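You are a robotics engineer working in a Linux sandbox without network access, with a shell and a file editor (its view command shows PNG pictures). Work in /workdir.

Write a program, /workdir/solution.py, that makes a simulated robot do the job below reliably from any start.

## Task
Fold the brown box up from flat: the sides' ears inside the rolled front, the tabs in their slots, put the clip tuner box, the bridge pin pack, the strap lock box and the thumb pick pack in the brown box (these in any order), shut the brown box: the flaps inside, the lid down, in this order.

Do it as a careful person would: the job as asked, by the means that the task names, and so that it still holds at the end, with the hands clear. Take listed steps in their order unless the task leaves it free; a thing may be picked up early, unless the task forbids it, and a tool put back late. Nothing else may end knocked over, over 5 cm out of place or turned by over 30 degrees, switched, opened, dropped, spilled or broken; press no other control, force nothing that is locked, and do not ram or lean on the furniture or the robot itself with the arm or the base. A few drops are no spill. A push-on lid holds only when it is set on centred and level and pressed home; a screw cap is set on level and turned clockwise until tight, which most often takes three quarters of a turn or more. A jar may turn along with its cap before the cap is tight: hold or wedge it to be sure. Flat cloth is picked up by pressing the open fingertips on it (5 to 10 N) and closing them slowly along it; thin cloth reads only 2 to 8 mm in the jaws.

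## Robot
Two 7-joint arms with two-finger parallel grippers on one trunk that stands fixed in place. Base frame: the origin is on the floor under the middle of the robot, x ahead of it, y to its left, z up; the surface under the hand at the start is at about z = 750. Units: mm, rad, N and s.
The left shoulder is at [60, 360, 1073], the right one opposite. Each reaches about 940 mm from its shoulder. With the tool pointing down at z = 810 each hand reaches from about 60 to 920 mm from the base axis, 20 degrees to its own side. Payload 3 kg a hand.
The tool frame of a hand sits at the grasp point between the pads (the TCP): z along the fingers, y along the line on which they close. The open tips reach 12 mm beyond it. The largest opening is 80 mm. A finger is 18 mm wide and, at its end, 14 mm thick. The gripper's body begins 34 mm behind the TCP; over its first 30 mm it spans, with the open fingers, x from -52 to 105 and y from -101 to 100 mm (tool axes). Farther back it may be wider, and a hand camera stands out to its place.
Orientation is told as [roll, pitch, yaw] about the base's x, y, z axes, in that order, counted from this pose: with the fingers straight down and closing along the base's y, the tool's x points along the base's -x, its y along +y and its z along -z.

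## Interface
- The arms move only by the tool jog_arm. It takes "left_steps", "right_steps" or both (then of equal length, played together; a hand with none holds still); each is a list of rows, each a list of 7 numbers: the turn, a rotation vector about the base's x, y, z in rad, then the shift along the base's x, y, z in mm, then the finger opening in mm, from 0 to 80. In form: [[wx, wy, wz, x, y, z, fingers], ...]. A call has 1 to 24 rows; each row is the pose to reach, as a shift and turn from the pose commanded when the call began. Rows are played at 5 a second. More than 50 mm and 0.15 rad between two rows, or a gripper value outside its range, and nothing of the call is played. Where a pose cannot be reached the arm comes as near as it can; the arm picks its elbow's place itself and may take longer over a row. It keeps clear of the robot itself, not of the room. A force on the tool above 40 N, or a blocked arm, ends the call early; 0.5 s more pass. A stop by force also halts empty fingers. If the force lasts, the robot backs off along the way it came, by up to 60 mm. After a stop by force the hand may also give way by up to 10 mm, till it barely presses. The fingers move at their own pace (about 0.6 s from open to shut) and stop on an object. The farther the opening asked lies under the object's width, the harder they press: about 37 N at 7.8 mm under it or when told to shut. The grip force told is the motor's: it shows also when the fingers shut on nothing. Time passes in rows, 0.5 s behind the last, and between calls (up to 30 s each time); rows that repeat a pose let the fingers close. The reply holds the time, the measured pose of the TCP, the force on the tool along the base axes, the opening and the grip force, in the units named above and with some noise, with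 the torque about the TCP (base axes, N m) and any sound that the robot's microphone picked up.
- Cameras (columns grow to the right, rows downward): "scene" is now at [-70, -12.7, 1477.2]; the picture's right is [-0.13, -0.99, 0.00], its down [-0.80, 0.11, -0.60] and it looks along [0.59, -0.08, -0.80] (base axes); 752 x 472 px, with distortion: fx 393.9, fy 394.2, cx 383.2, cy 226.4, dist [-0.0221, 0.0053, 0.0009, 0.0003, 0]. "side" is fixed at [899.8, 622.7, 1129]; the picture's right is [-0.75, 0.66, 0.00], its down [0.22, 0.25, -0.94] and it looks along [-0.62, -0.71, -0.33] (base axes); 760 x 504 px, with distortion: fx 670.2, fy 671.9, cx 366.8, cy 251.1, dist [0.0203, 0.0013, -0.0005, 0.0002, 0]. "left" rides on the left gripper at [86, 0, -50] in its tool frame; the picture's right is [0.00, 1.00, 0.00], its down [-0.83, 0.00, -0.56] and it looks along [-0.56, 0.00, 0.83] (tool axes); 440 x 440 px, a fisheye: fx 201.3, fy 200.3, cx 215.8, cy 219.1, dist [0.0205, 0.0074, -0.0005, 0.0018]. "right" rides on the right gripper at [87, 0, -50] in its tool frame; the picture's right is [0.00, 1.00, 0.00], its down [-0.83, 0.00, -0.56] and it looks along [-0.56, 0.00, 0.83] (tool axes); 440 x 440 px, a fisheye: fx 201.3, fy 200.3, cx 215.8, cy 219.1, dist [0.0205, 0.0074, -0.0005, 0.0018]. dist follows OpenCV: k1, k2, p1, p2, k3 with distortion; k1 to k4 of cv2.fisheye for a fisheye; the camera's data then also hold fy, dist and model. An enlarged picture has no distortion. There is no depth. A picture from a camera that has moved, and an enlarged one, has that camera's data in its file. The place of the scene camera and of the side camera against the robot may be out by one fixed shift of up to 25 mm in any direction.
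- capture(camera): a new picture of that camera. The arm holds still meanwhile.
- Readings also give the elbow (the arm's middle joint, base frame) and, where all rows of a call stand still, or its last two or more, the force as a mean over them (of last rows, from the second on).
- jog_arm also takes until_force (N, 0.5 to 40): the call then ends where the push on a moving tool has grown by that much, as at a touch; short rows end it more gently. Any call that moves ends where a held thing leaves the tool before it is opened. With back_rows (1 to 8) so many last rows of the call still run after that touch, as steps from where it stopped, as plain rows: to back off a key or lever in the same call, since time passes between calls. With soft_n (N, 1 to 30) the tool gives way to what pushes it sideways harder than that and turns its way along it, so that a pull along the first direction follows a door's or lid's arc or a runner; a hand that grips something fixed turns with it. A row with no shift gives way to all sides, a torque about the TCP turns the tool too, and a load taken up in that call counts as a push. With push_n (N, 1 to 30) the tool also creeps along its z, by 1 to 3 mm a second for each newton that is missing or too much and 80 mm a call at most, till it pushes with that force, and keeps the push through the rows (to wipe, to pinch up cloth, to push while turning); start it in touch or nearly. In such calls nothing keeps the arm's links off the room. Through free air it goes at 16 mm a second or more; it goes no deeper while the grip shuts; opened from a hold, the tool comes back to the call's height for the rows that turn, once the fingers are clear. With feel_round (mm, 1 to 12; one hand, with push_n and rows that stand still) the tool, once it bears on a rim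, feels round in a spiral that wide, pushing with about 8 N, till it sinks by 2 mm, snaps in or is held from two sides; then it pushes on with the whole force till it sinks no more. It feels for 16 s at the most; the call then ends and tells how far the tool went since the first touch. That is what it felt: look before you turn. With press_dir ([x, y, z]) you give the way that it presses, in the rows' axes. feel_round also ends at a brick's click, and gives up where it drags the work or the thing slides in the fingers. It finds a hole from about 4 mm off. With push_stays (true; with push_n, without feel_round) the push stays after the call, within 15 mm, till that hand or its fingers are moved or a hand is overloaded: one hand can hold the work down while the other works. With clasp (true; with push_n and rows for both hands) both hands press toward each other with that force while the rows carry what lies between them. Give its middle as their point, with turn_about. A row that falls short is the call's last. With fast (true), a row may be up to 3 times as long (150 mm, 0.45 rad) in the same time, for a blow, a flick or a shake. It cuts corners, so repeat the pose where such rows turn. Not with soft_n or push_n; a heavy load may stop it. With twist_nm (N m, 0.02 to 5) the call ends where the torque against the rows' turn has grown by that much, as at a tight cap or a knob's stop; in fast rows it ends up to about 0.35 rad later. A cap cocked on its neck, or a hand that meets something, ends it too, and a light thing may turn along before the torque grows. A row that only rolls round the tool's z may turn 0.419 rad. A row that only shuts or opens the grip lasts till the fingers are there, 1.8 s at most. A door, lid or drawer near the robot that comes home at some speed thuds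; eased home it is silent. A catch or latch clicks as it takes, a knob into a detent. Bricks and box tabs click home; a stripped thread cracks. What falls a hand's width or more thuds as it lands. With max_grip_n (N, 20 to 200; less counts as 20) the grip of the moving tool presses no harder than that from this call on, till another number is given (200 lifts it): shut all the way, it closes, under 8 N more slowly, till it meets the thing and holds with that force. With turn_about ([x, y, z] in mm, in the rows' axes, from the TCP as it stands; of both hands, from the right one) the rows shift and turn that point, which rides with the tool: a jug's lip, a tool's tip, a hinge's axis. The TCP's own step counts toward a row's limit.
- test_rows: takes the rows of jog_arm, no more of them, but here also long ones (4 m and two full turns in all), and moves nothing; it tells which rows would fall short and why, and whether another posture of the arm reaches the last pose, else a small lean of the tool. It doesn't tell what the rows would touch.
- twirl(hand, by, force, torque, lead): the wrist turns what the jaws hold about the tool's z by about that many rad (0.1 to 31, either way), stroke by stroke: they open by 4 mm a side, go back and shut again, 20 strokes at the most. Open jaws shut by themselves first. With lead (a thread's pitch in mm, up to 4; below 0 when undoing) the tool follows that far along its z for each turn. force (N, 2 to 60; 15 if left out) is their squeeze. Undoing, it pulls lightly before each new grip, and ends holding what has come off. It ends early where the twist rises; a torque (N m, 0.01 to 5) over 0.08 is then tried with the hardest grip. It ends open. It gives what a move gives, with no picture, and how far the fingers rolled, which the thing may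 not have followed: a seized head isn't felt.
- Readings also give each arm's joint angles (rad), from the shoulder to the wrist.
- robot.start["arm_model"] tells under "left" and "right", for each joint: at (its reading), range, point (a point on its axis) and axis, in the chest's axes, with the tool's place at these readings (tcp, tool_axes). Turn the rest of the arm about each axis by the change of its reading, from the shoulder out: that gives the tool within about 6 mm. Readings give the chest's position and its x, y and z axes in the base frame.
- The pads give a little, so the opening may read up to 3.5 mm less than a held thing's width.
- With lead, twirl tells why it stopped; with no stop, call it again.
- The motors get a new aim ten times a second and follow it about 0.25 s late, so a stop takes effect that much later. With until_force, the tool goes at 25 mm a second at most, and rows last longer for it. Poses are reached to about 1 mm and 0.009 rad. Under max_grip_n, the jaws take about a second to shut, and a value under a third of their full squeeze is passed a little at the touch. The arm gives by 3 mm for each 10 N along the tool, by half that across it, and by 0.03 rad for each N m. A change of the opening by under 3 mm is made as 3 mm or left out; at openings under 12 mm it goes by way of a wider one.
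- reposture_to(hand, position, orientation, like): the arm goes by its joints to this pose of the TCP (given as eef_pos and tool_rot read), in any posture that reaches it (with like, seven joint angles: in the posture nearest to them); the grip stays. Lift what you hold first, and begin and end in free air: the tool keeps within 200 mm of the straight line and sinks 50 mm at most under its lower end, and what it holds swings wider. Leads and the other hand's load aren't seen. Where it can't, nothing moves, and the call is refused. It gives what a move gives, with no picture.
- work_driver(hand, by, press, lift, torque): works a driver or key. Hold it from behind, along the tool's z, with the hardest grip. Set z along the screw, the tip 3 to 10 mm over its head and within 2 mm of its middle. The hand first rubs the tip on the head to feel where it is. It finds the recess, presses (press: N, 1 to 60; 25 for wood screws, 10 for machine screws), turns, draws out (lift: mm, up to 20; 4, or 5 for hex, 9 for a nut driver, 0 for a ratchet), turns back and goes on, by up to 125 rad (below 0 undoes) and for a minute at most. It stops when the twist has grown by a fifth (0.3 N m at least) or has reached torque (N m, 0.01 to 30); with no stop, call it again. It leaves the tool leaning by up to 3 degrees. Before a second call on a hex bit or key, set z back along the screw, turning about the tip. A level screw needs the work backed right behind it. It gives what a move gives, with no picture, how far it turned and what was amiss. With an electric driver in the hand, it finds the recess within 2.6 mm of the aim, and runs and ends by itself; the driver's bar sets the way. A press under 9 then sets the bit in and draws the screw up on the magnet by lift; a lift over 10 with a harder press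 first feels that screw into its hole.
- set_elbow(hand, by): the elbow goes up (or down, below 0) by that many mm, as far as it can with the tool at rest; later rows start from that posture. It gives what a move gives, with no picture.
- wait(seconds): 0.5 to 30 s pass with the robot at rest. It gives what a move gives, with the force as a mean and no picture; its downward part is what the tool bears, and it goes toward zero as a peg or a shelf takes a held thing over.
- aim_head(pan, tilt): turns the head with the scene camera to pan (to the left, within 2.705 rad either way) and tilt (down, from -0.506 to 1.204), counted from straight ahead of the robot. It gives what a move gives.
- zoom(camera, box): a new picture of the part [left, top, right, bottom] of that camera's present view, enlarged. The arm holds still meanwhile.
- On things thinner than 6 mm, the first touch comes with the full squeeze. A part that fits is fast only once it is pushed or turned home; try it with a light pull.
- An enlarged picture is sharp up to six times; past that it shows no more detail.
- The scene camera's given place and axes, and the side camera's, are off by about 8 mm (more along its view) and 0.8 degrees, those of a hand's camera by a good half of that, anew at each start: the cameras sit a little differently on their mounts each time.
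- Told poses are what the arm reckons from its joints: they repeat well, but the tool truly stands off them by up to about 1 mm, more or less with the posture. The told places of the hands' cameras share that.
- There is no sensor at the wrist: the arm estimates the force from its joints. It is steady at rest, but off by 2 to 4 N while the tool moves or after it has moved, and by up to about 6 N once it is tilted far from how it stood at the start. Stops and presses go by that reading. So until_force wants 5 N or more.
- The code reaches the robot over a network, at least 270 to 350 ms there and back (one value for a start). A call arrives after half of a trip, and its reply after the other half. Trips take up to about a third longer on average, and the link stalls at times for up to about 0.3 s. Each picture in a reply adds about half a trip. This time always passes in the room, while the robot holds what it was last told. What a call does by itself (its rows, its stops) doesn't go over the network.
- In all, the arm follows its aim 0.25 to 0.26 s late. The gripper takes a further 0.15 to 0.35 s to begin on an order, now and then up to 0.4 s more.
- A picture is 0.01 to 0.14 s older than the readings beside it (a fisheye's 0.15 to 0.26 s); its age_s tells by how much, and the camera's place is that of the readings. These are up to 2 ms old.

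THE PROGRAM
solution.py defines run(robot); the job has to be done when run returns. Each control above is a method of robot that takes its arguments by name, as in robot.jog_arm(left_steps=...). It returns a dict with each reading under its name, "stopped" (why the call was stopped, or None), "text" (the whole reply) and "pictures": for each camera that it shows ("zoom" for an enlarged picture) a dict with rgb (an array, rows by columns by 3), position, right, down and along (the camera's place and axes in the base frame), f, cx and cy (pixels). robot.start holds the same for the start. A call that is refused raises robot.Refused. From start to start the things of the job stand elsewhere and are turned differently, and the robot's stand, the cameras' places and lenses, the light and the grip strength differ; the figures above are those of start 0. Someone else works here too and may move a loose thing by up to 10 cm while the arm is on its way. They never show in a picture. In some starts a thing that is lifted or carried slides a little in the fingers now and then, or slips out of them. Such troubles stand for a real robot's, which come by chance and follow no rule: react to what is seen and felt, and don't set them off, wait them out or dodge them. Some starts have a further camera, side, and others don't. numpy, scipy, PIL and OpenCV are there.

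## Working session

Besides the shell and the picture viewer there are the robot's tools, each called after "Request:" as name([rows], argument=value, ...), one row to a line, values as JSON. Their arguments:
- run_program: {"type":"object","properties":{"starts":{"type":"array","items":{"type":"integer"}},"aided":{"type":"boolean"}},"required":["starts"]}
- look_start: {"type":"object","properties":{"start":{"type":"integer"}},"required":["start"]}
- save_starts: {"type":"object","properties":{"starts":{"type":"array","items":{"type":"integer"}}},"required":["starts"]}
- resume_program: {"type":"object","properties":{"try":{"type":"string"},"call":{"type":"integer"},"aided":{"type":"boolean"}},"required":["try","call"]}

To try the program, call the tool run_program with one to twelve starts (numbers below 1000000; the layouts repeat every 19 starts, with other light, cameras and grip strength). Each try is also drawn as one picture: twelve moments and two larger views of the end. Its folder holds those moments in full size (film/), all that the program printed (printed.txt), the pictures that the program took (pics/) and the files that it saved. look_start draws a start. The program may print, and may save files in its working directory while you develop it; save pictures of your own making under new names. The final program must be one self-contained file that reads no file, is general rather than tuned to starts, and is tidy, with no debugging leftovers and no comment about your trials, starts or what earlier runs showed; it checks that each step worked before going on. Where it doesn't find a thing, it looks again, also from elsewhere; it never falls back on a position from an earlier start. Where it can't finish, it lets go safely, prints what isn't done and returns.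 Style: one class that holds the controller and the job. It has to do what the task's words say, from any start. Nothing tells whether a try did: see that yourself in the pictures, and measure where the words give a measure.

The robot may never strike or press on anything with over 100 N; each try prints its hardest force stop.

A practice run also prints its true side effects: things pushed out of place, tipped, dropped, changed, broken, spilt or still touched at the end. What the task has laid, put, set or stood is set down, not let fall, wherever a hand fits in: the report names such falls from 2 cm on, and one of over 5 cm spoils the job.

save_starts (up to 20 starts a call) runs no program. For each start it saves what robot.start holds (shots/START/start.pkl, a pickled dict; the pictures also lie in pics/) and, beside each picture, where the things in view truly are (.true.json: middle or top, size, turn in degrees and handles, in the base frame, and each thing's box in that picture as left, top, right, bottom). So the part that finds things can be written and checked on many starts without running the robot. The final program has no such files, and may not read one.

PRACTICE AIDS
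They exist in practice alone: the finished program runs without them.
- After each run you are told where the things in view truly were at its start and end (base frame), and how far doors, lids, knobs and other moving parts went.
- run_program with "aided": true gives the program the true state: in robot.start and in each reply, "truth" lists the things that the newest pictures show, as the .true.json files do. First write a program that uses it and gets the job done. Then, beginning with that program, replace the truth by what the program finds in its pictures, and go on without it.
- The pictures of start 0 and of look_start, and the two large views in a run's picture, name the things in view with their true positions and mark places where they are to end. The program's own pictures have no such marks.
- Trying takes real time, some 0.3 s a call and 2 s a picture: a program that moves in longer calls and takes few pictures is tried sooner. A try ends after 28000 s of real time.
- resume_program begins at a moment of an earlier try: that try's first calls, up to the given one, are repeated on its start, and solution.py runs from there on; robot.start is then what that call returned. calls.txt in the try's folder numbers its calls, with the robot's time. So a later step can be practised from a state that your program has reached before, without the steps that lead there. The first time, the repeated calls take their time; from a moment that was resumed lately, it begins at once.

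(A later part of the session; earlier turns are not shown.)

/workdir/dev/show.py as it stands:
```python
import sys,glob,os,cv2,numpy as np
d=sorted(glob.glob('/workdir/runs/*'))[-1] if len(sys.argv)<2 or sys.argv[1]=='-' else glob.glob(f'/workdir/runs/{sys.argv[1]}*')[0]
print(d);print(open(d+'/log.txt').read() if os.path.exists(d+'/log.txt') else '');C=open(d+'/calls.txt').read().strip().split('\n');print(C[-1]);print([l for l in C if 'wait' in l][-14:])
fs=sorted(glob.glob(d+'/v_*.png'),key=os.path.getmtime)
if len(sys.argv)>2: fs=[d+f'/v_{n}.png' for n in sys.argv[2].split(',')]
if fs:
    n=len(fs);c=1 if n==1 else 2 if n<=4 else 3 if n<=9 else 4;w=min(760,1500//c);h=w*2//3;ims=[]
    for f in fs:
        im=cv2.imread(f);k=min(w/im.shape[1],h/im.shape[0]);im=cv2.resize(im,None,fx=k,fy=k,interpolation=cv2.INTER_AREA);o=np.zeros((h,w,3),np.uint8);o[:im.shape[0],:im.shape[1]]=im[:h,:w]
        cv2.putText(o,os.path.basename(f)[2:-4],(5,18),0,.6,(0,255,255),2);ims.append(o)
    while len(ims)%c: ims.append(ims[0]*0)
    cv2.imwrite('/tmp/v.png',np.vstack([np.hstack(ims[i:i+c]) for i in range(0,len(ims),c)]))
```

```bash
cd /workdir/fin; python3 show.py 067 5 6 10 | cut -c1-300; python3 show.py 067 17 -t 28 | cut -c1-300
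```

```text
== 067_start5
 23.7 at(115,5,-16.0) err(0.6,0.9,0.6) q0.97 F1,3
  edge 215.8 -0.4 work(376,-42) 4
MARK #11 survey
  park slb from(154,-242,37) to(164,-265,16) lean0
  spot slb True 130 0.84 at(154,-244,37) err(0.6,0.6,0.0) 
 73.6 at(115,5,-16.0) moved(-0,-0,-0.0) err(0.1,0.8,0.6) q0.97 F1,3
  park ctb from(72,-292,30) to(232,-245,25) lean20
  spot ctb True 130 0.90 at(73,-292,118) err(0.4,1.0,0.0) 
 105.3 at(115,5,-16.0) moved(0,0,0.0) err(0.2,0.8,0.6) q0.96 F2,4
 120.8 at(103,-41,-15.7) moved(2,3,0.3) err(0.6,1.2,-0.1) q0.97 F7,2
  contacts (120.7, 280) (131.8, -115)
 139.0 at(83,-40,-2.2) moved(-9,-1,-2.2) err(1.6,0.6,0.4) q0.90 F8,9 #54 bring the blank to the
  ! 150.2 hook_near_side:1029 right hand out of reach, approached as far as the arm can: row 3 (row 3: the arm would meet the robot's body; short by 15.0 mm and 0.0 rad)
     l[13 30 21] w80.0 F[-1  1  2] q[-0.5  1.2  1.2  2.3 -1.2  1.  -1.6] r[-136    1    9] w0.0 F[ 3 -1 -1] q[ 0.  -1.3  2.1  2.7  1.6  0.7  0.7]
  TROUBLE out of reach
     l[13 30 21] w80.0 F[-1  1  2] q[-0.5  1.2  1.2  2.3 -1.2  1.  -1.6] r[-136    1    9] w0.0 F[ 3 -1 -1] q[ 0.  -1.3  2.1  2.7  1.6  0.7  0.7]
  shot 1 trouble fr=0 to=0 ba=0 li=-0 fs=0 ffe=0 fbe=0 ns=0 nfe=0 nbe=0 [-2. -1.  2.] 0.0
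 159.7 at(83,-41,-2.2) moved(-0,-0,-0.0) err(1.3,0.6,0.4) ns=5 q0.94 F3,3
  ! 169.1 hook_near_side:1029 right hand out of reach, approached as far as the arm can: row 3 (row 3: the arm would meet the robot's body; short by 15.0 mm and 0.0 rad)
     l[13 30 21] w80.0 F[-1  1  4] q[-0.5  1.2  1.2  2.3 -1.2  1.  -1.5] r[-136    1   10] w0.0 F[2 0 1] q[-0.1 -1.2  2.1  2.7  1.6  0.6  0.7]
  TROUBLE out of reach
     l[13 30 21] w80.0 F[-1  1  4] q[-0.5  1.2  1.2  2.3 -1.2  1.  -1.5] r[-136    1   10] w0.0 F[2 0 1] q[-0.1 -1.2  2.1  2.7  1.6  0.6  0.7]
  shot 2 trouble fr=0 to=0 ba=0 li=-0 fs=0 ffe=0 fbe=0 ns=0 nfe=0 nbe=0 [-1. -1.  2.] 0.0
 179.5 at(83,-41,-2.2) moved(0,-0,0.0) err(1.6,0.5,0.4) ns=5 q0.94 F4,3
  ! 188.9 hook_near_side:1029 right hand out of reach, approached as far as the arm can: row 3 (row 3: the arm would meet the robot's body; short by 15.0 mm and 0.0 rad)
     l[13 30 21] w80.0 F[0 2 2] q[-0.4  1.2  1.2  2.3 -1.2  1.1 -1.5] r[-136    1   10] w0.0 F[ 2 -1 -3] q[ 0.  -1.4  2.1  2.7  1.7  0.8  0.7]
  TROUBLE out of reach
     l[13 30 21] w80.0 F[0 2 2] q[-0.4  1.2  1.2  2.3 -1.2  1.1 -1.5] r[-136    1   10] w0.0 F[ 2 -1 -3] q[ 0.  -1.4  2.1  2.7  1.7  0.8  0.7]
  shot 3 trouble fr=0 to=0 ba=0 li=-0 fs=0 ffe=0 fbe=0 ns=0 nfe=0 nbe=0 [-2. -0.  2.] 0.0
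 198.0 at(83,-40,-2.2) moved(0,0,0.0) err(1.7,0.7,0.4) ns=5 q0.94 F3,5
  shot 4 end fr=0 to=0 in=0 li=-0 fl=-0 fs=0 fw=-0 ffe=0 nfe=0 [-2. -1.  2.] 0.0
END 206.6 62
== 067_start6
 23.2 at(133,-21,25.5) err(0.0,0.6,-0.4) q0.93 F3,3
  edge 314.7 0.1 work(465,-31) 4
MARK #11 survey
  park ctb from(-174,-186,72) to(-169,-209,-26) lean0
  spot ctb True 130 0.84 at(-175,-189,72) err(1.5,-1.9,0.5) 
 76.3 at(133,-21,25.6) moved(0,-0,0.1) err(0.1,0.5,-0.3) q0.91 F3,3
  contacts (-120.7, 235) (133.3, -70)
  ! 84.7 skim:973 left hand out of reach, approached as far as the arm can: row 5 (row 5: the arm would meet the robot's body; short by 14.0 mm and 0.017 rad)
     l[-117  238   67] w0.0 F[-1 -1  2] q[-1.2  0.1  1.8  3.  -0.7  0.2  0.2] r[141 -70  62] w0.0 F[2 2 0] q[-1.8 -1.   2.2  1.8  1.   0.9 -2. ]
  TROUBLE out of reach
     l[-117  238   67] w0.0 F[-1 -1  2] q[-1.2  0.1  1.8  3.  -0.7  0.2  0.2] r[141 -70  62] w0.0 F[2 2 0] q[-1.8 -1.   2.2  1.8  1.   0.9 -2. ]
  shot 1 trouble fr=-0 to=-0 li=-0 fl=0 fs=-0 ffe=-0 nw=0 nbe=0 [-0. -1.  1.] 0.0
 94.5 at(133,-22,25.5) moved(-0,0,-0.0) err(-0.2,0.5,-0.4) q0.92 F3,3
  contacts (-120.7, 235) (133.3, -70)
  ! 102.9 skim:973 left hand out of reach, approached as far as the arm can: row 5 (row 5: the arm would meet the robot's body; short by 31.0 mm and 0.035 rad)
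     l[-101  243   73] w0.0 F[ 0 -1  0] q[-1.4  0.2  1.9  3.  -0.8  0.2  0.2] r[141 -70  62] w0.0 F[1 2 0] q[-1.8 -1.   2.2  1.8  1.   0.9 -2. ]
  TROUBLE out of reach
     l[-101  243   73] w0.0 F[ 0 -1  0] q[-1.4  0.2  1.9  3.  -0.8  0.2  0.2] r[141 -70  62] w0.0 F[1 2 0] q[-1.8 -1.   2.2  1.8  1.   0.9 -2. ]
  shot 2 trouble fr=-0 to=-0 li=-0 fl=0 fs=-0 ffe=-0 nw=0 nbe=0 [ 0. -1.  1.] 0.0
  ! 106.7 let_go:775 left hand out of reach, approached as far as the arm can: row 3 (row 3: the arm would meet the robot's body; short by 6.0 mm and 0.0 rad)
     l[-101  243   90] w0.0 F[-1 -2  2] q[-1.5  0.3  2.   3.  -0.9  0.4  0.2] r[142 -71 107] w0.0 F[1 2 0] q[-1.7 -0.9  2.1  1.8  0.9  1.  -2. ]
 113.4 at(133,-22,25.6) moved(0,0,0.1) err(-0.2,0.6,-0.3) q0.93 F3,3
  contacts (-120.7, 235) (133.3, -70)
  ! 120.0 skim:973 left hand out of reach, approached as far as the arm can: row 5 (row 5: the arm would meet the robot's body; short by 33.0 mm and 0.035 rad)
     l[-100  243   72] w0.0 F[-2 -1  0] q[-1.3  0.2  1.9  3.  -0.8  0.2  0.2] r[141 -69  62] w0.0 F[1 1 0] q[-1.8 -1.   2.2  1.8  1.   0.9 -2. ]
  TROUBLE out of reach
     l[-100  243   72] w0.0 F[-2 -1  0] q[-1.3  0.2  1.9  3.  -0.8  0.2  0.2] r[141 -69  62] w0.0 F[1 1 0] q[-1.8 -1.   2.2  1.8  1.   0.9 -2. ]
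  shot 3 trouble fr=-0 to=-0 li=-0 fl=0 fs=-0 ffe=-0 nw=0 nbe=0 [ 0. -1.  1.] 0.0
  ! 123.5 let_go:775 left hand out of reach, approached as far as the arm can: row 3 (row 3: the arm would meet the robot's body; short by 7.0 mm and 0.0 rad)
     l[-99 244  96] w0.0 F[-1 -1  1] q[-1.5  0.4  2.   3.  -0.9  0.4  0.2] r[141 -69 107] w0.0 F[ 1  1 -1] q[-1.7 -0.9  2.1  1.8  0.9  1.  -2. ]
 129.2 at(133,-22,25.5) moved(-0,-0,-0.1) err(-0.2,0.6,-0.4) q0.92 F2,3
  contacts (-120.7, 235) (133.3, -70)
  ! 135.8 skim:973 left hand out of reach, approached as far as the arm can: row 5 (row 5: the arm would meet the robot's body; short by 12.0 mm and 0.017 rad)
     l[-117  238   66] w0.0 F[-2  0  2] q[-1.2  0.1  1.8  3.  -0.7  0.2  0.2] r[142 -70  62] w0.0 F[1 3 0] q[-1.8 -1.   2.2  1.8  1.   0.9 -2. ]
  TROUBLE out of reach
     l[-117  238   66] w0.0 F[-2  0  2] q[-1.2  0.1  1.8  3.  -0.7  0.2  0.2] r[142 -70  62] w0.0 F[1 3 0] q[-1.8 -1.   2.2  1.8  1.   0.9 -2. ]
  shot 4 trouble fr=-0 to=-0 li=-0 fl=0 fs=-0 ffe=-0 nw=0 nbe=0 [ 0. -1.  1.] 0.0
 146.7 at(133,-21,25.6) moved(0,0,0.1) err(0.0,0.6,-0.3) q0.92 F3,4
  contacts (-120.7, 235) (133.3, -70)
  ! 152.7 skim:973 left hand out of reach, approached as far as the arm can: row 5 (row 5: the arm would meet the robot's body; short by 42.0 mm and 0.052 rad)
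     l[-91 247  77] w0.0 F[-2 -1  2] q[-1.4  0.2  1.9  3.  -0.8  0.3  0.2] r[141 -69  63] w0.0 F[1 1 0] q[-1.8 -1.   2.2  1.8  1.   0.9 -2. ]
  TROUBLE out of reach
     l[-91 247  77] w0.0 F[-2 -1  2] q[-1.4  0.2  1.9  3.  -0.8  0.3  0.2] r[141 -69  63] w0.0 F[1 1 0] q[-1.8 -1.   2.2  1.8  1.   0.9 -2. ]
  shot 5 trouble fr=-0 to=-0 li=-0 fl=0 fs=-0 ffe=-0 nw=0 nbe=0 [-0. -1.  1.] 0.0
  ! 156.2 let_go:775 left hand out of reach, approached as far as the arm can: row 3 (row 3: the arm would meet the robot's body; short by 18.0 mm and 0.0 rad)
     l[-90 246  89] w0.0 F[-1 -2  2] q[-1.5  0.3  2.   3.  -0.9  0.4  0.2] r[141 -69 107] w0.0 F[0 1 0] q[-1.7 -0.9  2.1  1.8  0.9  1.  -2. ]
 161.9 at(133,-22,25.6) moved(-0,-0,-0.0) err(-0.1,0.5,-0.3) q0.93 F3,2
  contacts (-120.7, 235) (133.3, -70)
  ! 168.2 skim:973 left hand out of reach, approached as far as the arm can: row 5 (row 5: the arm would meet the robot's body; short by 6.0 mm and 0.0 rad)
     l[-123  236   64] w0.0 F[ 0 -1  0] q[-1.1  0.1  1.8  3.  -0.7  0.2  0.3] r[141 -71  62] w0.0 F[1 1 0] q[-1.8 -1.   2.2  1.8  1.   0.9 -2. ]
  ! 169.3 skim:974 left hand out of reach, approached as far as the arm can: row 1 (row 1: the arm would meet the robot's body; short by 19.0 mm and 0.0 rad)
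     l[-123  236   64] w0.0 F[-1 -1  0] q[-1.1  0.1  1.8  3.  -0.7  0.2  0.2] r[142 -70  45] w0.0 F[1 2 0] q[-1.8 -1.   2.2  1.8  1.   0.9 -2. ]
  TROUBLE out of reach
     l[-123  236   64] w0.0 F[-1 -1  0] q[-1.1  0.1  1.8  3.  -0.7  0.2  0.2] r[142 -70  45] w0.0 F[1 2 0] q[-1.8 -1.   2.2  1.8  1.   0.9 -2. ]
  shot 6 trouble fr=-0 to=-0 li=-0 fl=0 fs=-0 ffe=-0 nw=0 nbe=0 [ 0. -0.  1.] 0.0
  ! 172.6 let_go:775 left hand out of reach, approached as far as the arm can: row 2 (row 2: the arm would meet the robot's body; short by 11.0 mm and 0.0 rad)
     l[-123  236   64] w0.0 F[-1 -1  0] q[-1.1  0.1  1.8  3.  -0.7  0.2  0.2] r[142 -70  90] w0.0 F[1 2 0] q[-1.7 -0.9  2.2  1.8  0.9  1.  -2. ]
 180.3 at(133,-22,25.6) moved(-0,0,0.0) err(-0.2,0.5,-0.3) q0.92 F3,3
  shot 7 end fr=-0 to=-0 in=0 fl=0 fw=0 ffe=-0 ns=-0 nfe=-0 [ 0. -1.  1.] 0.0
END 188.3 58
== 067_start10
 22.7 at(154,-72,17.8) err(1.0,-1.2,0.1) q0.97 F1,2
  edge 217.9 0.3 work(378,-51) 4
MARK #11 survey
  park tpp from(158,334,7) to(166,368,-18) lean0
  spot tpp True 130 0.83 at(160,334,99) err(0.9,0.6,1.0) 
 74.6 at(154,-72,17.7) moved(-0,0,-0.0) err(0.9,-1.0,0.1) q0.99 F2,2
  park slb from(-37,-250,-29) to(-45,-258,-18) lean0
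  spot slb True 130 0.84 at(-41,-254,151) err(0.6,-4.0,0.5) 
 105.4 at(154,-72,17.8) moved(0,0,0.1) err(1.0,-1.0,0.2) q0.97 F1,2
  park ctb from(-169,-199,-14) to(19,-289,-15) lean28
  spot ctb True 130 0.89 at(-172,-200,75) err(1.0,-3.6,0.0) 
 133.8 at(154,-72,17.8) moved(-0,0,-0.1) err(0.8,-0.9,0.1) q0.98 F2,3
  contacts (120.7, 280) (133.3, -70)
 151.7 at(90,-82,4.5) moved(-2,-1,4.5) err(2.0,-0.4,0.8) q0.97 F6,5
  contacts (-131.8, 120) (80.8, -162)
 175.2 at(94,-82,1.1) moved(2,0,1.1) err(2.0,-0.8,0.5) q0.97 F2,7 #70 bring the blank to the
 199.3 at(96,-82,1.2) moved(2,-0,0.1) err(1.9,-0.2,0.6) ns=41 q1.00 F24,6 #81 near side 44
 215.3 at(157,-79,2.7) moved(-4,2,1.5) err(1.2,-1.0,0.0) q0.95 F2,3 #89 push the blank back
  ! 226.2 tilt:1043 stopped in row 6 (right hand): the force on the tool passed its limit at 40 N (the reading
     l[85 30 20] w79.4 F[ 0  1 -1] q[-0.3  1.3  1.2  1.9 -1.2  1.2 -1.7] r[-119   60   16] w6.8 F[ 0  2 -1] q[-0.2 -1.4  2.1  2.6  1.8  0.8  0.2]
  TROUBLE stopped in row 6 (right hand): the force on the tool passed its limit at 40 N (t
     l[85 30 20] w79.4 F[ 0  1 -1] q[-0.3  1.3  1.2  1.9 -1.2  1.2 -1.7] r[-119   60   16] w6.8 F[ 0  2 -1] q[-0.2 -1.4  2.1  2.6  1.8  0.8  0.2]
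  shot 1 trouble fr=0 ba=0 fs=0 ffe=0 fbe=0 ns=44 nw=0 nbe=1 [-2.  0.  1.] 0.0
 234.9 at(157,-79,2.6) moved(-0,-0,-0.1) err(2.2,-0.2,-0.1) fs=-0 q0.97 F2,2
  ! 246.7 tilt:1044 stopped in row 2 (right hand): the force on the tool passed its limit at 40 N (the reading
     l[85 30 17] w79.4 F[0 0 2] q[-0.3  1.3  1.2  1.9 -1.2  1.2 -1.7] r[-112   60   16] w10.1 F[0 2 0] q[-0.3 -1.4  2.1  2.6  1.8  0.8  0.2]
  TROUBLE stopped in row 2 (right hand): the force on the tool passed its limit at 40 N (t
     l[85 30 17] w79.4 F[0 0 2] q[-0.3  1.3  1.2  1.9 -1.2  1.2 -1.7] r[-112   60   16] w10.1 F[0 2 0] q[-0.3 -1.4  2.1  2.6  1.8  0.8  0.2]
  shot 2 trouble fr=0 ba=0 fs=-0 ffe=0 fbe=0 ns=44 nw=0 nbe=1 [-2.  0.  1.] 0.0
 255.5 at(157,-79,2.5) moved(-0,0,-0.0) err(1.9,0.1,-0.1) fs=-0 q0.95 F18,3
  ! 266.4 tilt:1043 stopped in row 5 (right hand): the force on the tool passed its limit at 40 N (the reading
     l[85 29 29] w79.4 F[ 0 -1 -1] q[-0.3  1.3  1.2  1.9 -1.1  1.2 -1.7] r[-120   60   16] w0.0 F[-1  1 -2] q[-0.2 -1.4  2.1  2.6  1.8  0.8  0.3]
  TROUBLE stopped in row 5 (right hand): the force on the tool passed its limit at 40 N (t
     l[85 29 29] w79.4 F[ 0 -1 -1] q[-0.3  1.3  1.2  1.9 -1.1  1.2 -1.7] r[-120   60   16] w0.0 F[-1  1 -2] q[-0.2 -1.4  2.1  2.6  1.8  0.8  0.3]
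  shot 3 trouble fr=0 ba=-0 fs=-0 ffe=0 fbe=0 ns=44 nw=0 nbe=1 [-2. -0.  2.] 0.0
 276.0 at(157,-79,2.6) moved(0,-0,0.0) err(2.0,0.0,-0.1) fs=-0 q0.97 F2,2
  shot 4 end fr=0 to=0 in=0 li=0 fl=0 fw=0 ffe=0 nfe=0 [-2. -0.  2.] 0.0
END 284.9 74
== 067_start17
 298.5 at(161,-40,2.0) moved(-1,0,-0.1) err(0.9,0.5,0.1) nw=18 q0.97 F29,7 #129 near wing 18
 339.7 at(164,-40,2.8) moved(3,-0,0.9) err(1.1,0.6,-0.0) fw=86/87 nw=87/86 q0.94 F28,19 #146 near wing and
 381.4 at(166,-41,3.4) moved(2,-1,0.5) err(-0.1,-0.2,0.5) fs=81/81 ns=83 q0.90 F24,24 #163 near side and
 410.2 at(166,-42,3.4) moved(1,-1,-0.0) err(0.6,-0.1,0.5) ffe=83/80 nfe=84/82 q0.87 F26,2 #173 near front ea
 440.9 at(168,-42,3.6) moved(2,-0,0.3) err(1.1,-0.6,-0.3) fr=18/17 q0.90 F3,29 #187 front 18
  ! 476.2 latch:1169 heard: click, click
 489.8 at(168,-9,4.4) moved(2,16,0.8) err(2.2,-0.5,0.5) fr=90/89 to=90/89 in=90/90 fs=90 ffe=90/90 ns=90 nfe=90/90 q0.91 F2,5 #208 roll the front in 90,9
 521.3 at(167,-9,5.1) moved(-1,-0,0.7) err(2.1,-0.7,0.2) fbe=84 nbe=85 q0.97 F3,3 #221 near back ear
  ! 538.8 fold_flap:1184 left hand out of reach, approached as far as the arm can: row 4 (row 4: the arm would meet the robot's body; short by 12.0 mm and 0.052 rad)
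     l[  0 308 162] w2.4 F[ 1 -2  1] q[-2.2  1.   1.7  3.  -0.6  0.6  0.3] r[  0 -97  41] w9.2 F[0 2 1] q[-1.1 -0.8  1.9  2.6  1.7  0.9 -0.6]
  TROUBLE out of reach
     l[  0 308 162] w2.4 F[ 1 -2  1] q[-2.2  1.   1.7  3.  -0.6  0.6  0.3] r[  0 -97  41] w9.2 F[0 2 1] q[-1.1 -0.8  1.9  2.6  1.7  0.9 -0.6]
  shot 1 trouble fr=90 to=89 in=92 li=2 fl=27 fs=89 fw=87 ffe=90 ns=89 nfe=90 [-2. -3. 34.] 0.0
 551.4 at(167,-8,5.1) moved(-0,2,0.0) err(1.7,-0.7,0.3) fl=13/10 q0.89 F3,2
  ! 567.4 fold_flap:1184 left hand out of reach, approached as far as the arm can: row 4 (row 4: the arm would meet the robot's body; short by 4.0 mm and 0.017 rad)
     l[  1 312 155] w0.0 F[0 1 1] q[-2.2  0.9  1.7  3.  -0.6  0.6  0.3] r[ -1 -98  41] w9.2 F[ 0 -1  0] q[-1.2 -0.8  2.   2.6  1.6  0.9 -0.6]
  TROUBLE out of reach
     l[  1 312 155] w0.0 F[0 1 1] q[-2.2  0.9  1.7  3.  -0.6  0.6  0.3] r[ -1 -98  41] w9.2 F[ 0 -1  0] q[-1.2 -0.8  2.   2.6  1.6  0.9 -0.6]
  shot 2 trouble fr=90 to=89 in=92 li=2 fl=70 fs=89 fw=87 ffe=90 ns=89 nfe=90 [-3. -4. 30.] 0.0
 581.3 at(167,-17,5.1) moved(-1,-10,-0.0) err(2.1,-0.5,0.2) fl=37/38 q0.97 F4,3
  ! 596.5 fold_flap:1184 left hand out of reach, approached as far as the arm can: row 4 (row 4: the arm would meet the robot's body; short by 23.0 mm and 0.105 rad)
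     l[  1 307 174] w2.6 F[0 0 1] q[-2.2  1.   1.7  3.  -0.6  0.6  0.3] r[  0 -97  41] w9.2 F[-1  1 -1] q[-1.1 -0.9  1.9  2.6  1.7  1.  -0.6]
  TROUBLE out of reach
     l[  1 307 174] w2.6 F[0 0 1] q[-2.2  1.   1.7  3.  -0.6  0.6  0.3] r[  0 -97  41] w9.2 F[-1  1 -1] q[-1.1 -0.9  1.9  2.6  1.7  1.  -0.6]
  shot 3 trouble fr=90 to=88 in=92 li=6 fl=22 fs=89 fw=86 ffe=90 ns=89 nfe=90 [-3. -3. 35.] 0.0
 609.2 at(166,-16,5.3) moved(-1,2,0.2) err(2.3,0.2,0.4) fl=21/21 q0.97 F3,4
  shot 4 end fr=89 to=88 in=92 li=1 fl=21 fw=86 ffe=90 nfe=90 [-2. -0.  2.] 0.0
END 617.9 99
```

```bash
cd /workdir/fin; ls ../runs/067_start10 ../runs/067_start10/film; cat show.py; python3 show.py 067 17 | head -40 | cut -c1-250; cat ksim.py
```

```text
../runs/067_start10:
calls.txt
film
film.png
log.txt
looks.pkl
pics
printed.txt
solution.py
state.pkl
v_01trouble.jpg
v_02trouble.jpg
v_03trouble.jpg
v_04end.jpg

../runs/067_start10/film:
00_0s.png
01_14s.png
02_35s.png
03_69s.png
04_94s.png
05_116s.png
06_130s.png
07_159s.png
08_190s.png
09_228s.png
10_256s.png
11_286s.png
"""show.py RUN [start ...] [-t N] [-p pattern]: logs of a batch; montage of shots in /tmp/v.png"""
import sys,glob,os,re,cv2,numpy as np
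a=sys.argv[1:];opt={}
for k in('-t','-p','-g'):
    if k in a: i=a.index(k);opt[k]=a[i+1];del a[i:i+2]
run=a[0] if a and a[0]!='-' else sorted(glob.glob('/workdir/runs/*'))[-1].split('/')[-1][:3]
ds=sorted(glob.glob(f'/workdir/runs/{int(run):03d}_*'),key=lambda d:int(d.split('start')[-1]))
if a[1:]: ds=[d for d in ds if d.split('start')[-1] in a[1:]]
fs=[]
for d in ds:
    C={}
    if os.path.exists(d+'/calls.txt'): C={l.split()[1]:l.split()[0] for l in open(d+'/calls.txt') if ' wait' in l}
    L=open(d+'/log.txt').read().rstrip().split('\n') if os.path.exists(d+'/log.txt') else []
    o=[]
    for l in L:
        if l.startswith('MARK'):
            t=l.split()[1];m=f" #{C.get(t,'?')} "+' '.join(l.split()[2:])[:22].replace('fold the ','')
            if o and o[-1].startswith('  look'): o[-1]+=m;continue
            l='MARK'+m
        o.append(l)
    if '-g' in opt: o=[l for l in o if re.search(opt['-g'],l)]
    print('==',d.split('/')[-1]);print('\n'.join(l.replace('  look ',' ') for l in o[-int(opt.get('-t',999)):]))
    fs+=[f for f in sorted(glob.glob(d+'/v_*.jpg')) if re.search(opt.get('-p','.'),os.path.basename(f))]
if fs:
    fs=fs[:20];n=len(fs);c=1 if n==1 else 2 if n<=4 else 3 if n<=9 else 4;w=min(700,1400//c);h=w*2//3;ims=[]
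    for f in fs:
        im=cv2.imread(f);k=min(w/im.shape[1],h/im.shape[0]);im=cv2.resize(im,None,fx=k,fy=k,interpolation=cv2.INTER_AREA);o=np.zeros((h,w,3),np.uint8);o[:im.shape[0],:im.shape[1]]=im[:h,:w]
        cv2.putText(o,f.split('start')[-1][:-4].replace('/v_',' '),(5,18),0,.55,(0,255,255),2);ims.append(o)
    while len(ims)%c: ims.append(ims[0]*0)
    cv2.imwrite('/tmp/v.png',np.vstack([np.hstack(ims[i:i+c]) for i in range(0,len(ims),c)]))
== 067_start17
 24.2 at(129,21,-20.5) err(1.0,0.7,0.6) q0.98 F1,2
  edge 217.2 0.1 work(377,-42) 4
MARK #11 survey
  park slb from(201,-257,98) to(206,-263,20) lean0
  spot slb True 130 0.83 at(202,-257,98) err(1.3,0.6,0.0) 
 70.6 at(129,21,-20.6) moved(-0,-0,-0.1) err(0.6,0.6,0.6) q0.96 F2,2
  park ctb from(81,-256,55) to(145,-297,30) lean8
  spot ctb True 130 0.88 at(84,-257,55) err(2.6,-0.8,-0.5) 
 101.1 at(129,21,-20.6) moved(0,-0,0.0) err(0.7,0.6,0.6) q0.97 F2,2
 116.5 at(103,-43,-20.8) moved(-1,1,-0.2) err(0.7,-0.1,0.4) q0.97 F6,3
  contacts (120.7, 280) (131.8, -115)
 137.1 at(78,-41,-3.1) moved(-14,0,-3.1) err(1.3,0.2,0.0) q0.93 F6,9
  contacts (120.7, 280) (-133.3, -70)
 154.8 at(93,-40,-0.1) moved(1,1,-0.1) err(1.3,0.2,0.0) q0.94 F8,2 #63 bring the blank to the
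 175.9 at(96,-40,-0.0) moved(3,0,0.1) err(1.1,0.2,0.1) ns=40 q0.98 F23,7 #73 near side 44
 194.3 at(156,-39,0.9) moved(-4,0,0.9) err(0.3,-0.3,0.1) q0.99 F1,3 #82 push the blank back
 220.4 at(158,-40,1.3) moved(2,-0,0.3) err(1.5,0.4,0.4) fs=16 q0.79 F21,9 #94 far side 16
 244.0 at(158,-39,1.3) moved(-0,0,0.1) err(1.3,0.6,0.5) fs=49/48 q0.98 F6,18 #105 far side 50
 270.7 at(162,-41,2.1) moved(4,-1,0.7) err(1.1,0.2,0.2) fw=17/18 q0.98 F22,7 #117 far wing 18
 298.5 at(161,-40,2.0) moved(-1,0,-0.1) err(0.9,0.5,0.1) nw=18 q0.97 F29,7 #129 near wing 18
 339.7 at(164,-40,2.8) moved(3,-0,0.9) err(1.1,0.6,-0.0) fw=86/87 nw=87/86 q0.94 F28,19 #146 near wing and
 381.4 at(166,-41,3.4) moved(2,-1,0.5) err(-0.1,-0.2,0.5) fs=81/81 ns=83 q0.90 F24,24 #163 near side and
 410.2 at(166,-42,3.4) moved(1,-1,-0.0) err(0.6,-0.1,0.5) ffe=83/80 nfe=84/82 q0.87 F26,2 #173 near front ea
 440.9 at(168,-42,3.6) moved(2,-0,0.3) err(1.1,-0.6,-0.3) fr=18/17 q0.90 F3,29 #187 front 18
  ! 476.2 latch:1169 heard: click, click
 489.8 at(168,-9,4.4) moved(2,16,0.8) err(2.2,-0.5,0.5) fr=90/89 to=90/89 in=90/90 fs=90 ffe=90/90 ns=90 nfe=90/90 q0.91 F2,5 #208 roll the front in 90,9
 521.3 at(167,-9,5.1) moved(-1,-0,0.7) err(2.1,-0.7,0.2) fbe=84 nbe=85 q0.97 F3,3 #221 near back ear
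  ! 538.8 fold_flap:1184 left hand out of reach, approached as far as the arm can: row 4 (row 4: the arm would meet the robot's body; short by 12.0 mm and 0.052 rad)
     l[  0 308 162] w2.4 F[ 1 -2  1] q[-2.2  1.   1.7  3.  -0.6  0.6  0.3] r[  0 -97  41] w9.2 F[0 2 1] q[-1.1 -0.8  1.9  2.6  1.7  0.9 -0.6]
  TROUBLE out of reach
     l[  0 308 162] w2.4 F[ 1 -2  1] q[-2.2  1.   1.7  3.  -0.6  0.6  0.3] r[  0 -97  41] w9.2 F[0 2 1] q[-1.1 -0.8  1.9  2.6  1.7  0.9 -0.6]
  shot 1 trouble fr=90 to=89 in=92 li=2 fl=27 fs=89 fw=87 ffe=90 ns=89 nfe=90 [-2. -3. 34.] 0.0
 551.4 at(167,-8,5.1) moved(-0,2,0.0) err(1.7,-0.7,0.3) fl=13/10 q0.89 F3,2
  ! 567.4 fold_flap:1184 left hand out of reach, approached as far as the arm can: row 4 (row 4: the arm would meet the robot's body; short by 4.0 mm and 0.017 rad)
     l[  1 312 155] w0.0 F[0 1 1] q[-2.2  0.9  1.7  3.  -0.6  0.6  0.3] r[ -1 -98  41] w9.2 F[ 0 -1  0] q[-1.2 -0.8  2.   2.6  1.6  0.9 -0.6]
  TROUBLE out of reach
     l[  1 312 155] w0.0 F[0 1 1] q[-2.2  0.9  1.7  3.  -0.6  0.6  0.3] r[ -1 -98  41] w9.2 F[ 0 -1  0] q[-1.2 -0.8  2.   2.6  1.6  0.9 -0.6]
  shot 2 trouble fr=90 to=89 in=92 li=2 fl=70 fs=89 fw=87 ffe=90 ns=89 nfe=90 [-3. -4. 30.] 0.0
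 581.3 at(167,-17,5.1) moved(-1,-10,-0.0) err(2.1,-0.5,0.2) fl=37/38 q0.97 F4,3
"""offline kinematic run of the job: joint margins and arm-arm clearance per step"""
import pickle,glob,json,sys,traceback,importlib
import numpy as np,cv2
import P
from P import *
S0=pickle.load(open('/workdir/shots/0/start.pkl','rb'))
EDGE={0:317,1:368,2:314,3:305,4:262,5:217,6:317,7:254,8:358,9:437,10:224,11:311,12:236,13:287,14:263,15:354,17:212,18:231}
class Arm:
    def __init__(s,h):
        s.h=h;m=S0['arm_model'][h];s.rng=np.array(m['range']);g=-1 if h==LEFT else 1;y=SHOULDER[h][1]
        s.pt=vec((60,y,1073),(60,y,1073),(60,y,1389),(142.5,y,1389),(60,y,1773),(60,y,1773),(-28,y,1880));s.ax=vec((0,0,g),(0,1,0),(0,0,g),(0,1,0),(0,0,g),(0,1,0),(0,0,g));s.tcp=vec(-28,y,1980)
        # capsules: link index (after which joint), ends in the zero pose, radius
        C=[(2,(60,0,1169),(60,0,1319),60),(3,(142,-60,1389),(142,60,1389),60),(4,(60,0,1463),(60,0,1563),60),(4,(60,70,1573),(60,90,1713),28),(5,(60,-10,1773),(60,80,1773),50),
           (6,(-28,0,1720),(-28,0,1860),44),(6,(-28,-75,1915),(-28,75,1915),30),(6,(20,0,1905),(70,0,1915),18),(0,(60,0,750),(60,0,1073),70),(1,(60,-60,1073),(60,60,1073),60)]
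        s.caps=[(k,np.linspace(vec(*a),vec(*b),5)+(0,y,0),r) for k,a,b,r in C];s.rad=np.repeat([c[2] for c in s.caps],5)
    def fk(s,q,full=False):
        R=np.eye(3);t=np.zeros(3);O=[];Z=[];F=[]
        for k in range(7):
            O.append(R@s.pt[k]+t);Z.append(R@s.ax[k]);Q=cv2.Rodrigues(s.ax[k]*q[k])[0];t=t+R@(s.pt[k]-Q@s.pt[k]);R=R@Q;F.append((R,t))
        if full: return np.vstack([p@F[k][0].T+F[k][1] for k,p,r in s.caps]),O[3]
        p=R@s.tcp+t;O=np.array(O);Z=np.array(Z);d=(p-O)/300
        return p,R,np.vstack([Z[:,1]*d[:,2]-Z[:,2]*d[:,1],Z[:,2]*d[:,0]-Z[:,0]*d[:,2],Z[:,0]*d[:,1]-Z[:,1]*d[:,0],Z.T])
    def ik(s,q,p,R,n=40,like=None):
        q=np.array(q,float)
        for i in range(n):
            a,Q,J=s.fk(q);e=np.r_[(p-a)/300,cv2.Rodrigues(R@Q.T)[0][:,0]];k=np.linalg.norm(e)
            if k<2e-3 and like is None: break
            for _ in range(2):
                H=J.T@np.linalg.inv(J@J.T+1e-3*np.eye(6));d=H@(e*min(1,.12/(k+1e-9)))
                if like is not None and i<n-8: d+=.3*(np.eye(7)-H@J)@(like-q)
                hit=(q+d<s.rng[:,0])|(q+d>s.rng[:,1])
                if not hit.any(): break
                J=J*~hit
            q=np.clip(q+d,*s.rng.T)
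        return q,k
ARM={h:Arm(h) for h in HANDS}
def clearance(q):
    a,b=(ARM[h].fk(q[h],True)[0] for h in HANDS);D=np.linalg.norm(a[:,None]-b[None],axis=2)-ARM[LEFT].rad[:,None]-ARM[RIGHT].rad[None]
    return D.min()
def own(h,q):
    a=ARM[h].fk(q,True)[0];r=ARM[h].rad;return (np.linalg.norm(a[20:40,None]-a[None,40:],axis=2)-r[20:40,None]-r[None,40:]).min()
class Fake:
    class Refused(Exception): pass
    def __init__(s,S):
        s.q={h:np.array(S[h+'_joint angles']) for h in HANDS};s.cmd={h:ARM[h].fk(s.q[h])[:2] for h in HANDS};s.w={h:80 for h in HANDS};s.t=0;s.start=s.reply();s.stat={};s.tag='start';s.nrep=0
    def reply(s):
        r={'stopped':None,'text':'','heard':'click, click' if 'roll' in getattr(s,'tag','') else ''}
        for h in HANDS:
            p,R=s.cmd[h];r.update({h+'_eef_pos':list(p),h+'_tool_rot':list(Rotation.from_matrix(R@DOWN).as_euler('xyz')),h+'_width':s.w[h],h+'_grasp_force':0,h+'_joint angles':list(s.q[h]),h+'_elbow':list(ARM[h].fk(s.q[h],True)[1])})
        return r
    def note(s,err):
        d=s.stat.setdefault(s.tag,{'arms':(999,),'l':(9,),'r':(9,),'own':(999,),'err':(0,),'sing':(9,)});ln=[f.name[:8]+str(f.lineno) for f in traceback.extract_stack() if f.filename.endswith('P.py') and f.name not in('play','move','travel')][-1]
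        d['arms']=min(d['arms'],(round(clearance(s.q)),ln))
        for h in HANDS:
            m=np.minimum(s.q[h]-ARM[h].rng[:,0],ARM[h].rng[:,1]-s.q[h]);d[h[0]]=min(d[h[0]],(round(m.min(),2),int(m.argmin()+1),ln));d['own']=min(d['own'],(round(own(h,s.q[h])),h[0],ln));d['sing']=min(d['sing'],(round(s.q[h][5],2),h[0],ln))
        d['err']=max(d['err'],(round(err*300),ln))
    def jog_arm(s,**k):
        c=dict(s.cmd);rows={h:k[h+'_steps'] for h in HANDS if h+'_steps' in k};n=len(list(rows.values())[0]);s.t+=.85+.2*n;assert n<=24
        last={h:np.zeros(7) for h in rows}
        for i in range(n):
            e=0;moved=False
            for h in rows:
                r=np.array(rows[h][i]);f=3 if k.get('fast') else 1
                assert np.linalg.norm((r-last[h])[3:6])<=50*f and np.linalg.norm(rotvec(rot(r[:3])@rot(last[h][:3]).T))<=.15*f and 0<=r[6]<=80
                moved|=np.abs(r-last[h])[:6].max()>1e-6;last[h]=r
                s.cmd[h]=c[h][0]+r[3:6],rot(r[:3])@c[h][1];s.w[h]=r[6];s.q[h],x=ARM[h].ik(s.q[h],*s.cmd[h]);e=max(e,x)
            if moved: s.note(e)
        return s.reply()
    def reposture_to(s,hand,position,orientation,like):
        s.cmd[hand]=vec(*position),Rotation.from_euler('xyz',orientation).as_matrix()@DOWN;s.q[hand],e=ARM[hand].ik(like,*s.cmd[hand],60,np.array(like));s.t+=4;s.nrep+=1;s.note(e);return s.reply()
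class Dry(BoxPacker):
    def __init__(s,n):
        s.S=pickle.load(open(f'/workdir/shots/{n}/start.pkl','rb'));super().__init__(Fake(s.S));s.n=n;s.fw=None
    def survey(s):
        n=s.n;T={t['name']:t for f in glob.glob(f'/workdir/shots/{n}/pics/*.true.json') for t in json.load(open(f))['things']};f=lambda t:dict(x=t['centre'][0],y=t['centre'][1],yaw=t['yaw'])
        s.box=f(T['brown box']);s.edge=dict(x=EDGE[n],y=s.box['y'],yaw=0) if n in EDGE else frame_at(dict(x=0,y=0,yaw=-44.5),278,398)
        s.true={g:f(T[g]) for g in GOODS};s.goods=dict(s.true);s.work=work_place(s.box,s.edge);s.go_home()
        v=s.scene=make_view('scene',s.S['pictures']['scene']);f=fit_box([v],search_box([v],s.box,30,3),['x','y','yaw'])[0];v['position']=v['position']+(s.box['x']-f['x'],s.box['y']-f['y'],0)
        ys=np.arange(-200,-700,-4);w=sample(v['wood'],project(v,grid(s.edge,np.arange(20,280,10),ys))).mean(1);s.end=ys[np.argmax(w<.1)] if (w<.1).any() else -700;s.notes=[]
    def look(s,e): s.box.update(e);s.robot.t+=2.5
    def view(s,h): s.robot.t+=.6
    def spot(s,name,*a): s.goods[name]=s.true[name];return True
    def width(s,h): return getattr(s,'fw',None) or 3
    def height(s,h): return max(.5,super().height(h))
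    def free(s,p):
        e=to_frame(s.edge,p);ok=(e[...,0]>2)&(e[...,0]<300)&(e[...,1]>s.end)
        for n,g in s.true.items(): ok&=np.any(np.abs(to_frame(g,p))[...,:2]>vec(*GOODS[n][0][:2])/2+6,-1)
        ok|=(e[...,0]>=300)&(sample(s.scene['wood']+s.scene['card'],project(s.scene,p))>.6)
        return ok.mean()
    def lower(s,hand,grip,*a): s.fw=grip['across'];super().lower(hand,grip,*a);return True
    def carry(s,name,grip,target,floor=0):
        if not floor: s.notes.append(name[:5]+'(%.0f,%.0f)>'%place_in(s.edge,grip)[:2]+'(%.0f,%.0f)'%place_in(s.edge,target)[:2]+'L%.0f'%grip['lean'])
        tag=s.robot.tag;s.robot.tag=tag if floor else 'park';h=super().carry(name,grip,target,floor);s.fw=None;s.true[name]=s.goods[name];s.go_home() if not floor else 0;s.robot.tag=tag;return h
    def push_sideways(s): s.notes.append('C%d,%d'%tuple(c[1]*1 for c in s.contacts().values())+''.join('+-'[int(c[0]<0)] for c in s.contacts().values()));super().push_sideways()
    def achieve(s,what,done,step,expected=None,attempts=3):
        if 'clear' in what:
            for _ in range(8):
                if done(): return
                try: step()
                except RuntimeError as e: s.notes.append('FAIL '+s.blocking()[0][:5]+'(%.0f,%.0f)'%place_in(s.edge,s.goods[s.blocking()[0]])[:2]);raise KeyError
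            s.notes.append('LOOP');raise KeyError
        s.robot.tag=('pack' if 'pack' in what else what.replace('fold the ','').replace('the ','')[:14])+str(list((expected or {'':''}).values())[0]);super().achieve(what,done,step,expected,attempts)
def one(n,verbose=False):
    j=Dry(n);o=[]
    with suppress(KeyError): j.run()
    for tag,d in j.robot.stat.items():
        if tag=='start': continue
        bad={k:v for k,v in d.items() if verbose or {'arms':v[0]<ARMS,'l':v[0]<.04,'r':v[0]<.04,'own':v[0]<25,'err':v[0]>2,'sing':v[0]<.05}[k]}
        if bad: o.append(tag+': '+' '.join(k+'='+','.join(map(str,v)) for k,v in bad.items()))
    return f"{n} work({j.work['x']:.0f},{j.work['y']:.0f}) t={j.robot.t:.0f} end={j.end} "+' '.join(j.notes)+''.join('\n     '+x for x in o)
ARMS=13
if __name__=='__main__':
    import multiprocessing as mp
    v='-v' in sys.argv;L=[int(a) for a in sys.argv[1:] if a!='-v'] or range(19)
    with mp.Pool(2) as p:
        for r in p.imap(partial(one,verbose=v),L): print(r,flush=True)
```

View /workdir/runs/067_start10/film.png

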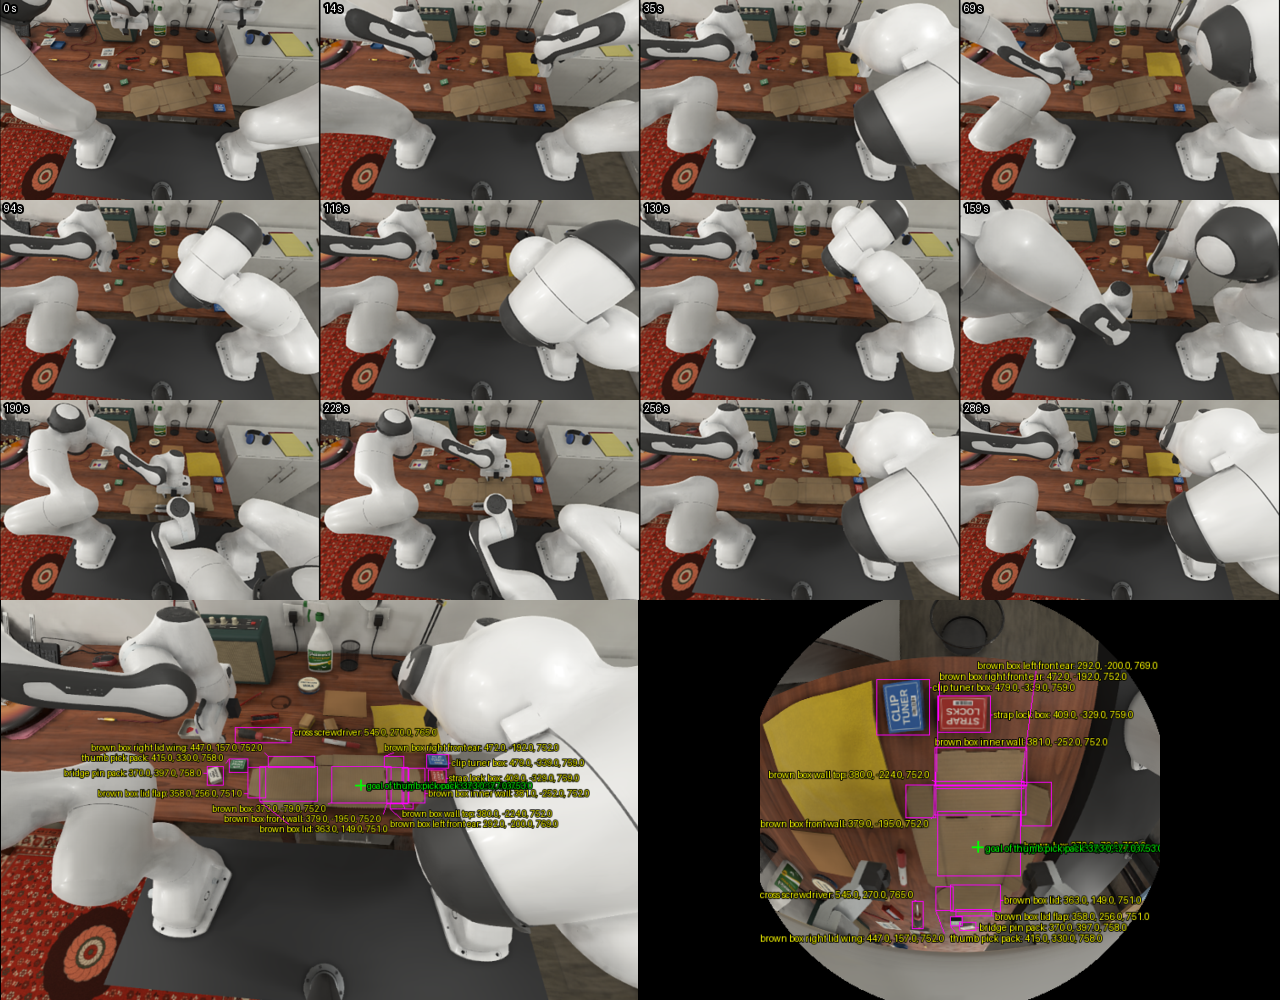

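```bash
cd /workdir/fin; python3 - <<'E'
import cv2,numpy as np
d='/workdir/runs/067_start10/'
ims=[cv2.imread(d+f) for f in('film/09_228s.png','v_01trouble.jpg','film/08_190s.png','v_02trouble.jpg')]
print([i.shape for i in ims])
ims=[cv2.resize(i,(700,440)) for i in ims]
cv2.imwrite('/tmp/v.png',np.vstack([np.hstack(ims[:2]),np.hstack(ims[2:])]))
E
sed -n 88,102p ../runs/067_start10/calls.txt | cut -c1-200
```

```text
[(400, 640, 3), (505, 760, 3), (400, 640, 3), (505, 760, 3)]
88 216.4 s capture
89 218.2 s wait
90 222.8 s jog_arm
91 224.2 s jog_arm
92 226.2 s jog_arm
93 226.5 s zoom
94 228.4 s jog_arm
95 230.0 s jog_arm
96 232.2 s jog_arm
97 234.9 s jog_arm
98 235.2 s capture
99 235.8 s capture
100 241.4 s jog_arm
101 243.0 s jog_arm
102 245.4 s jog_arm
```

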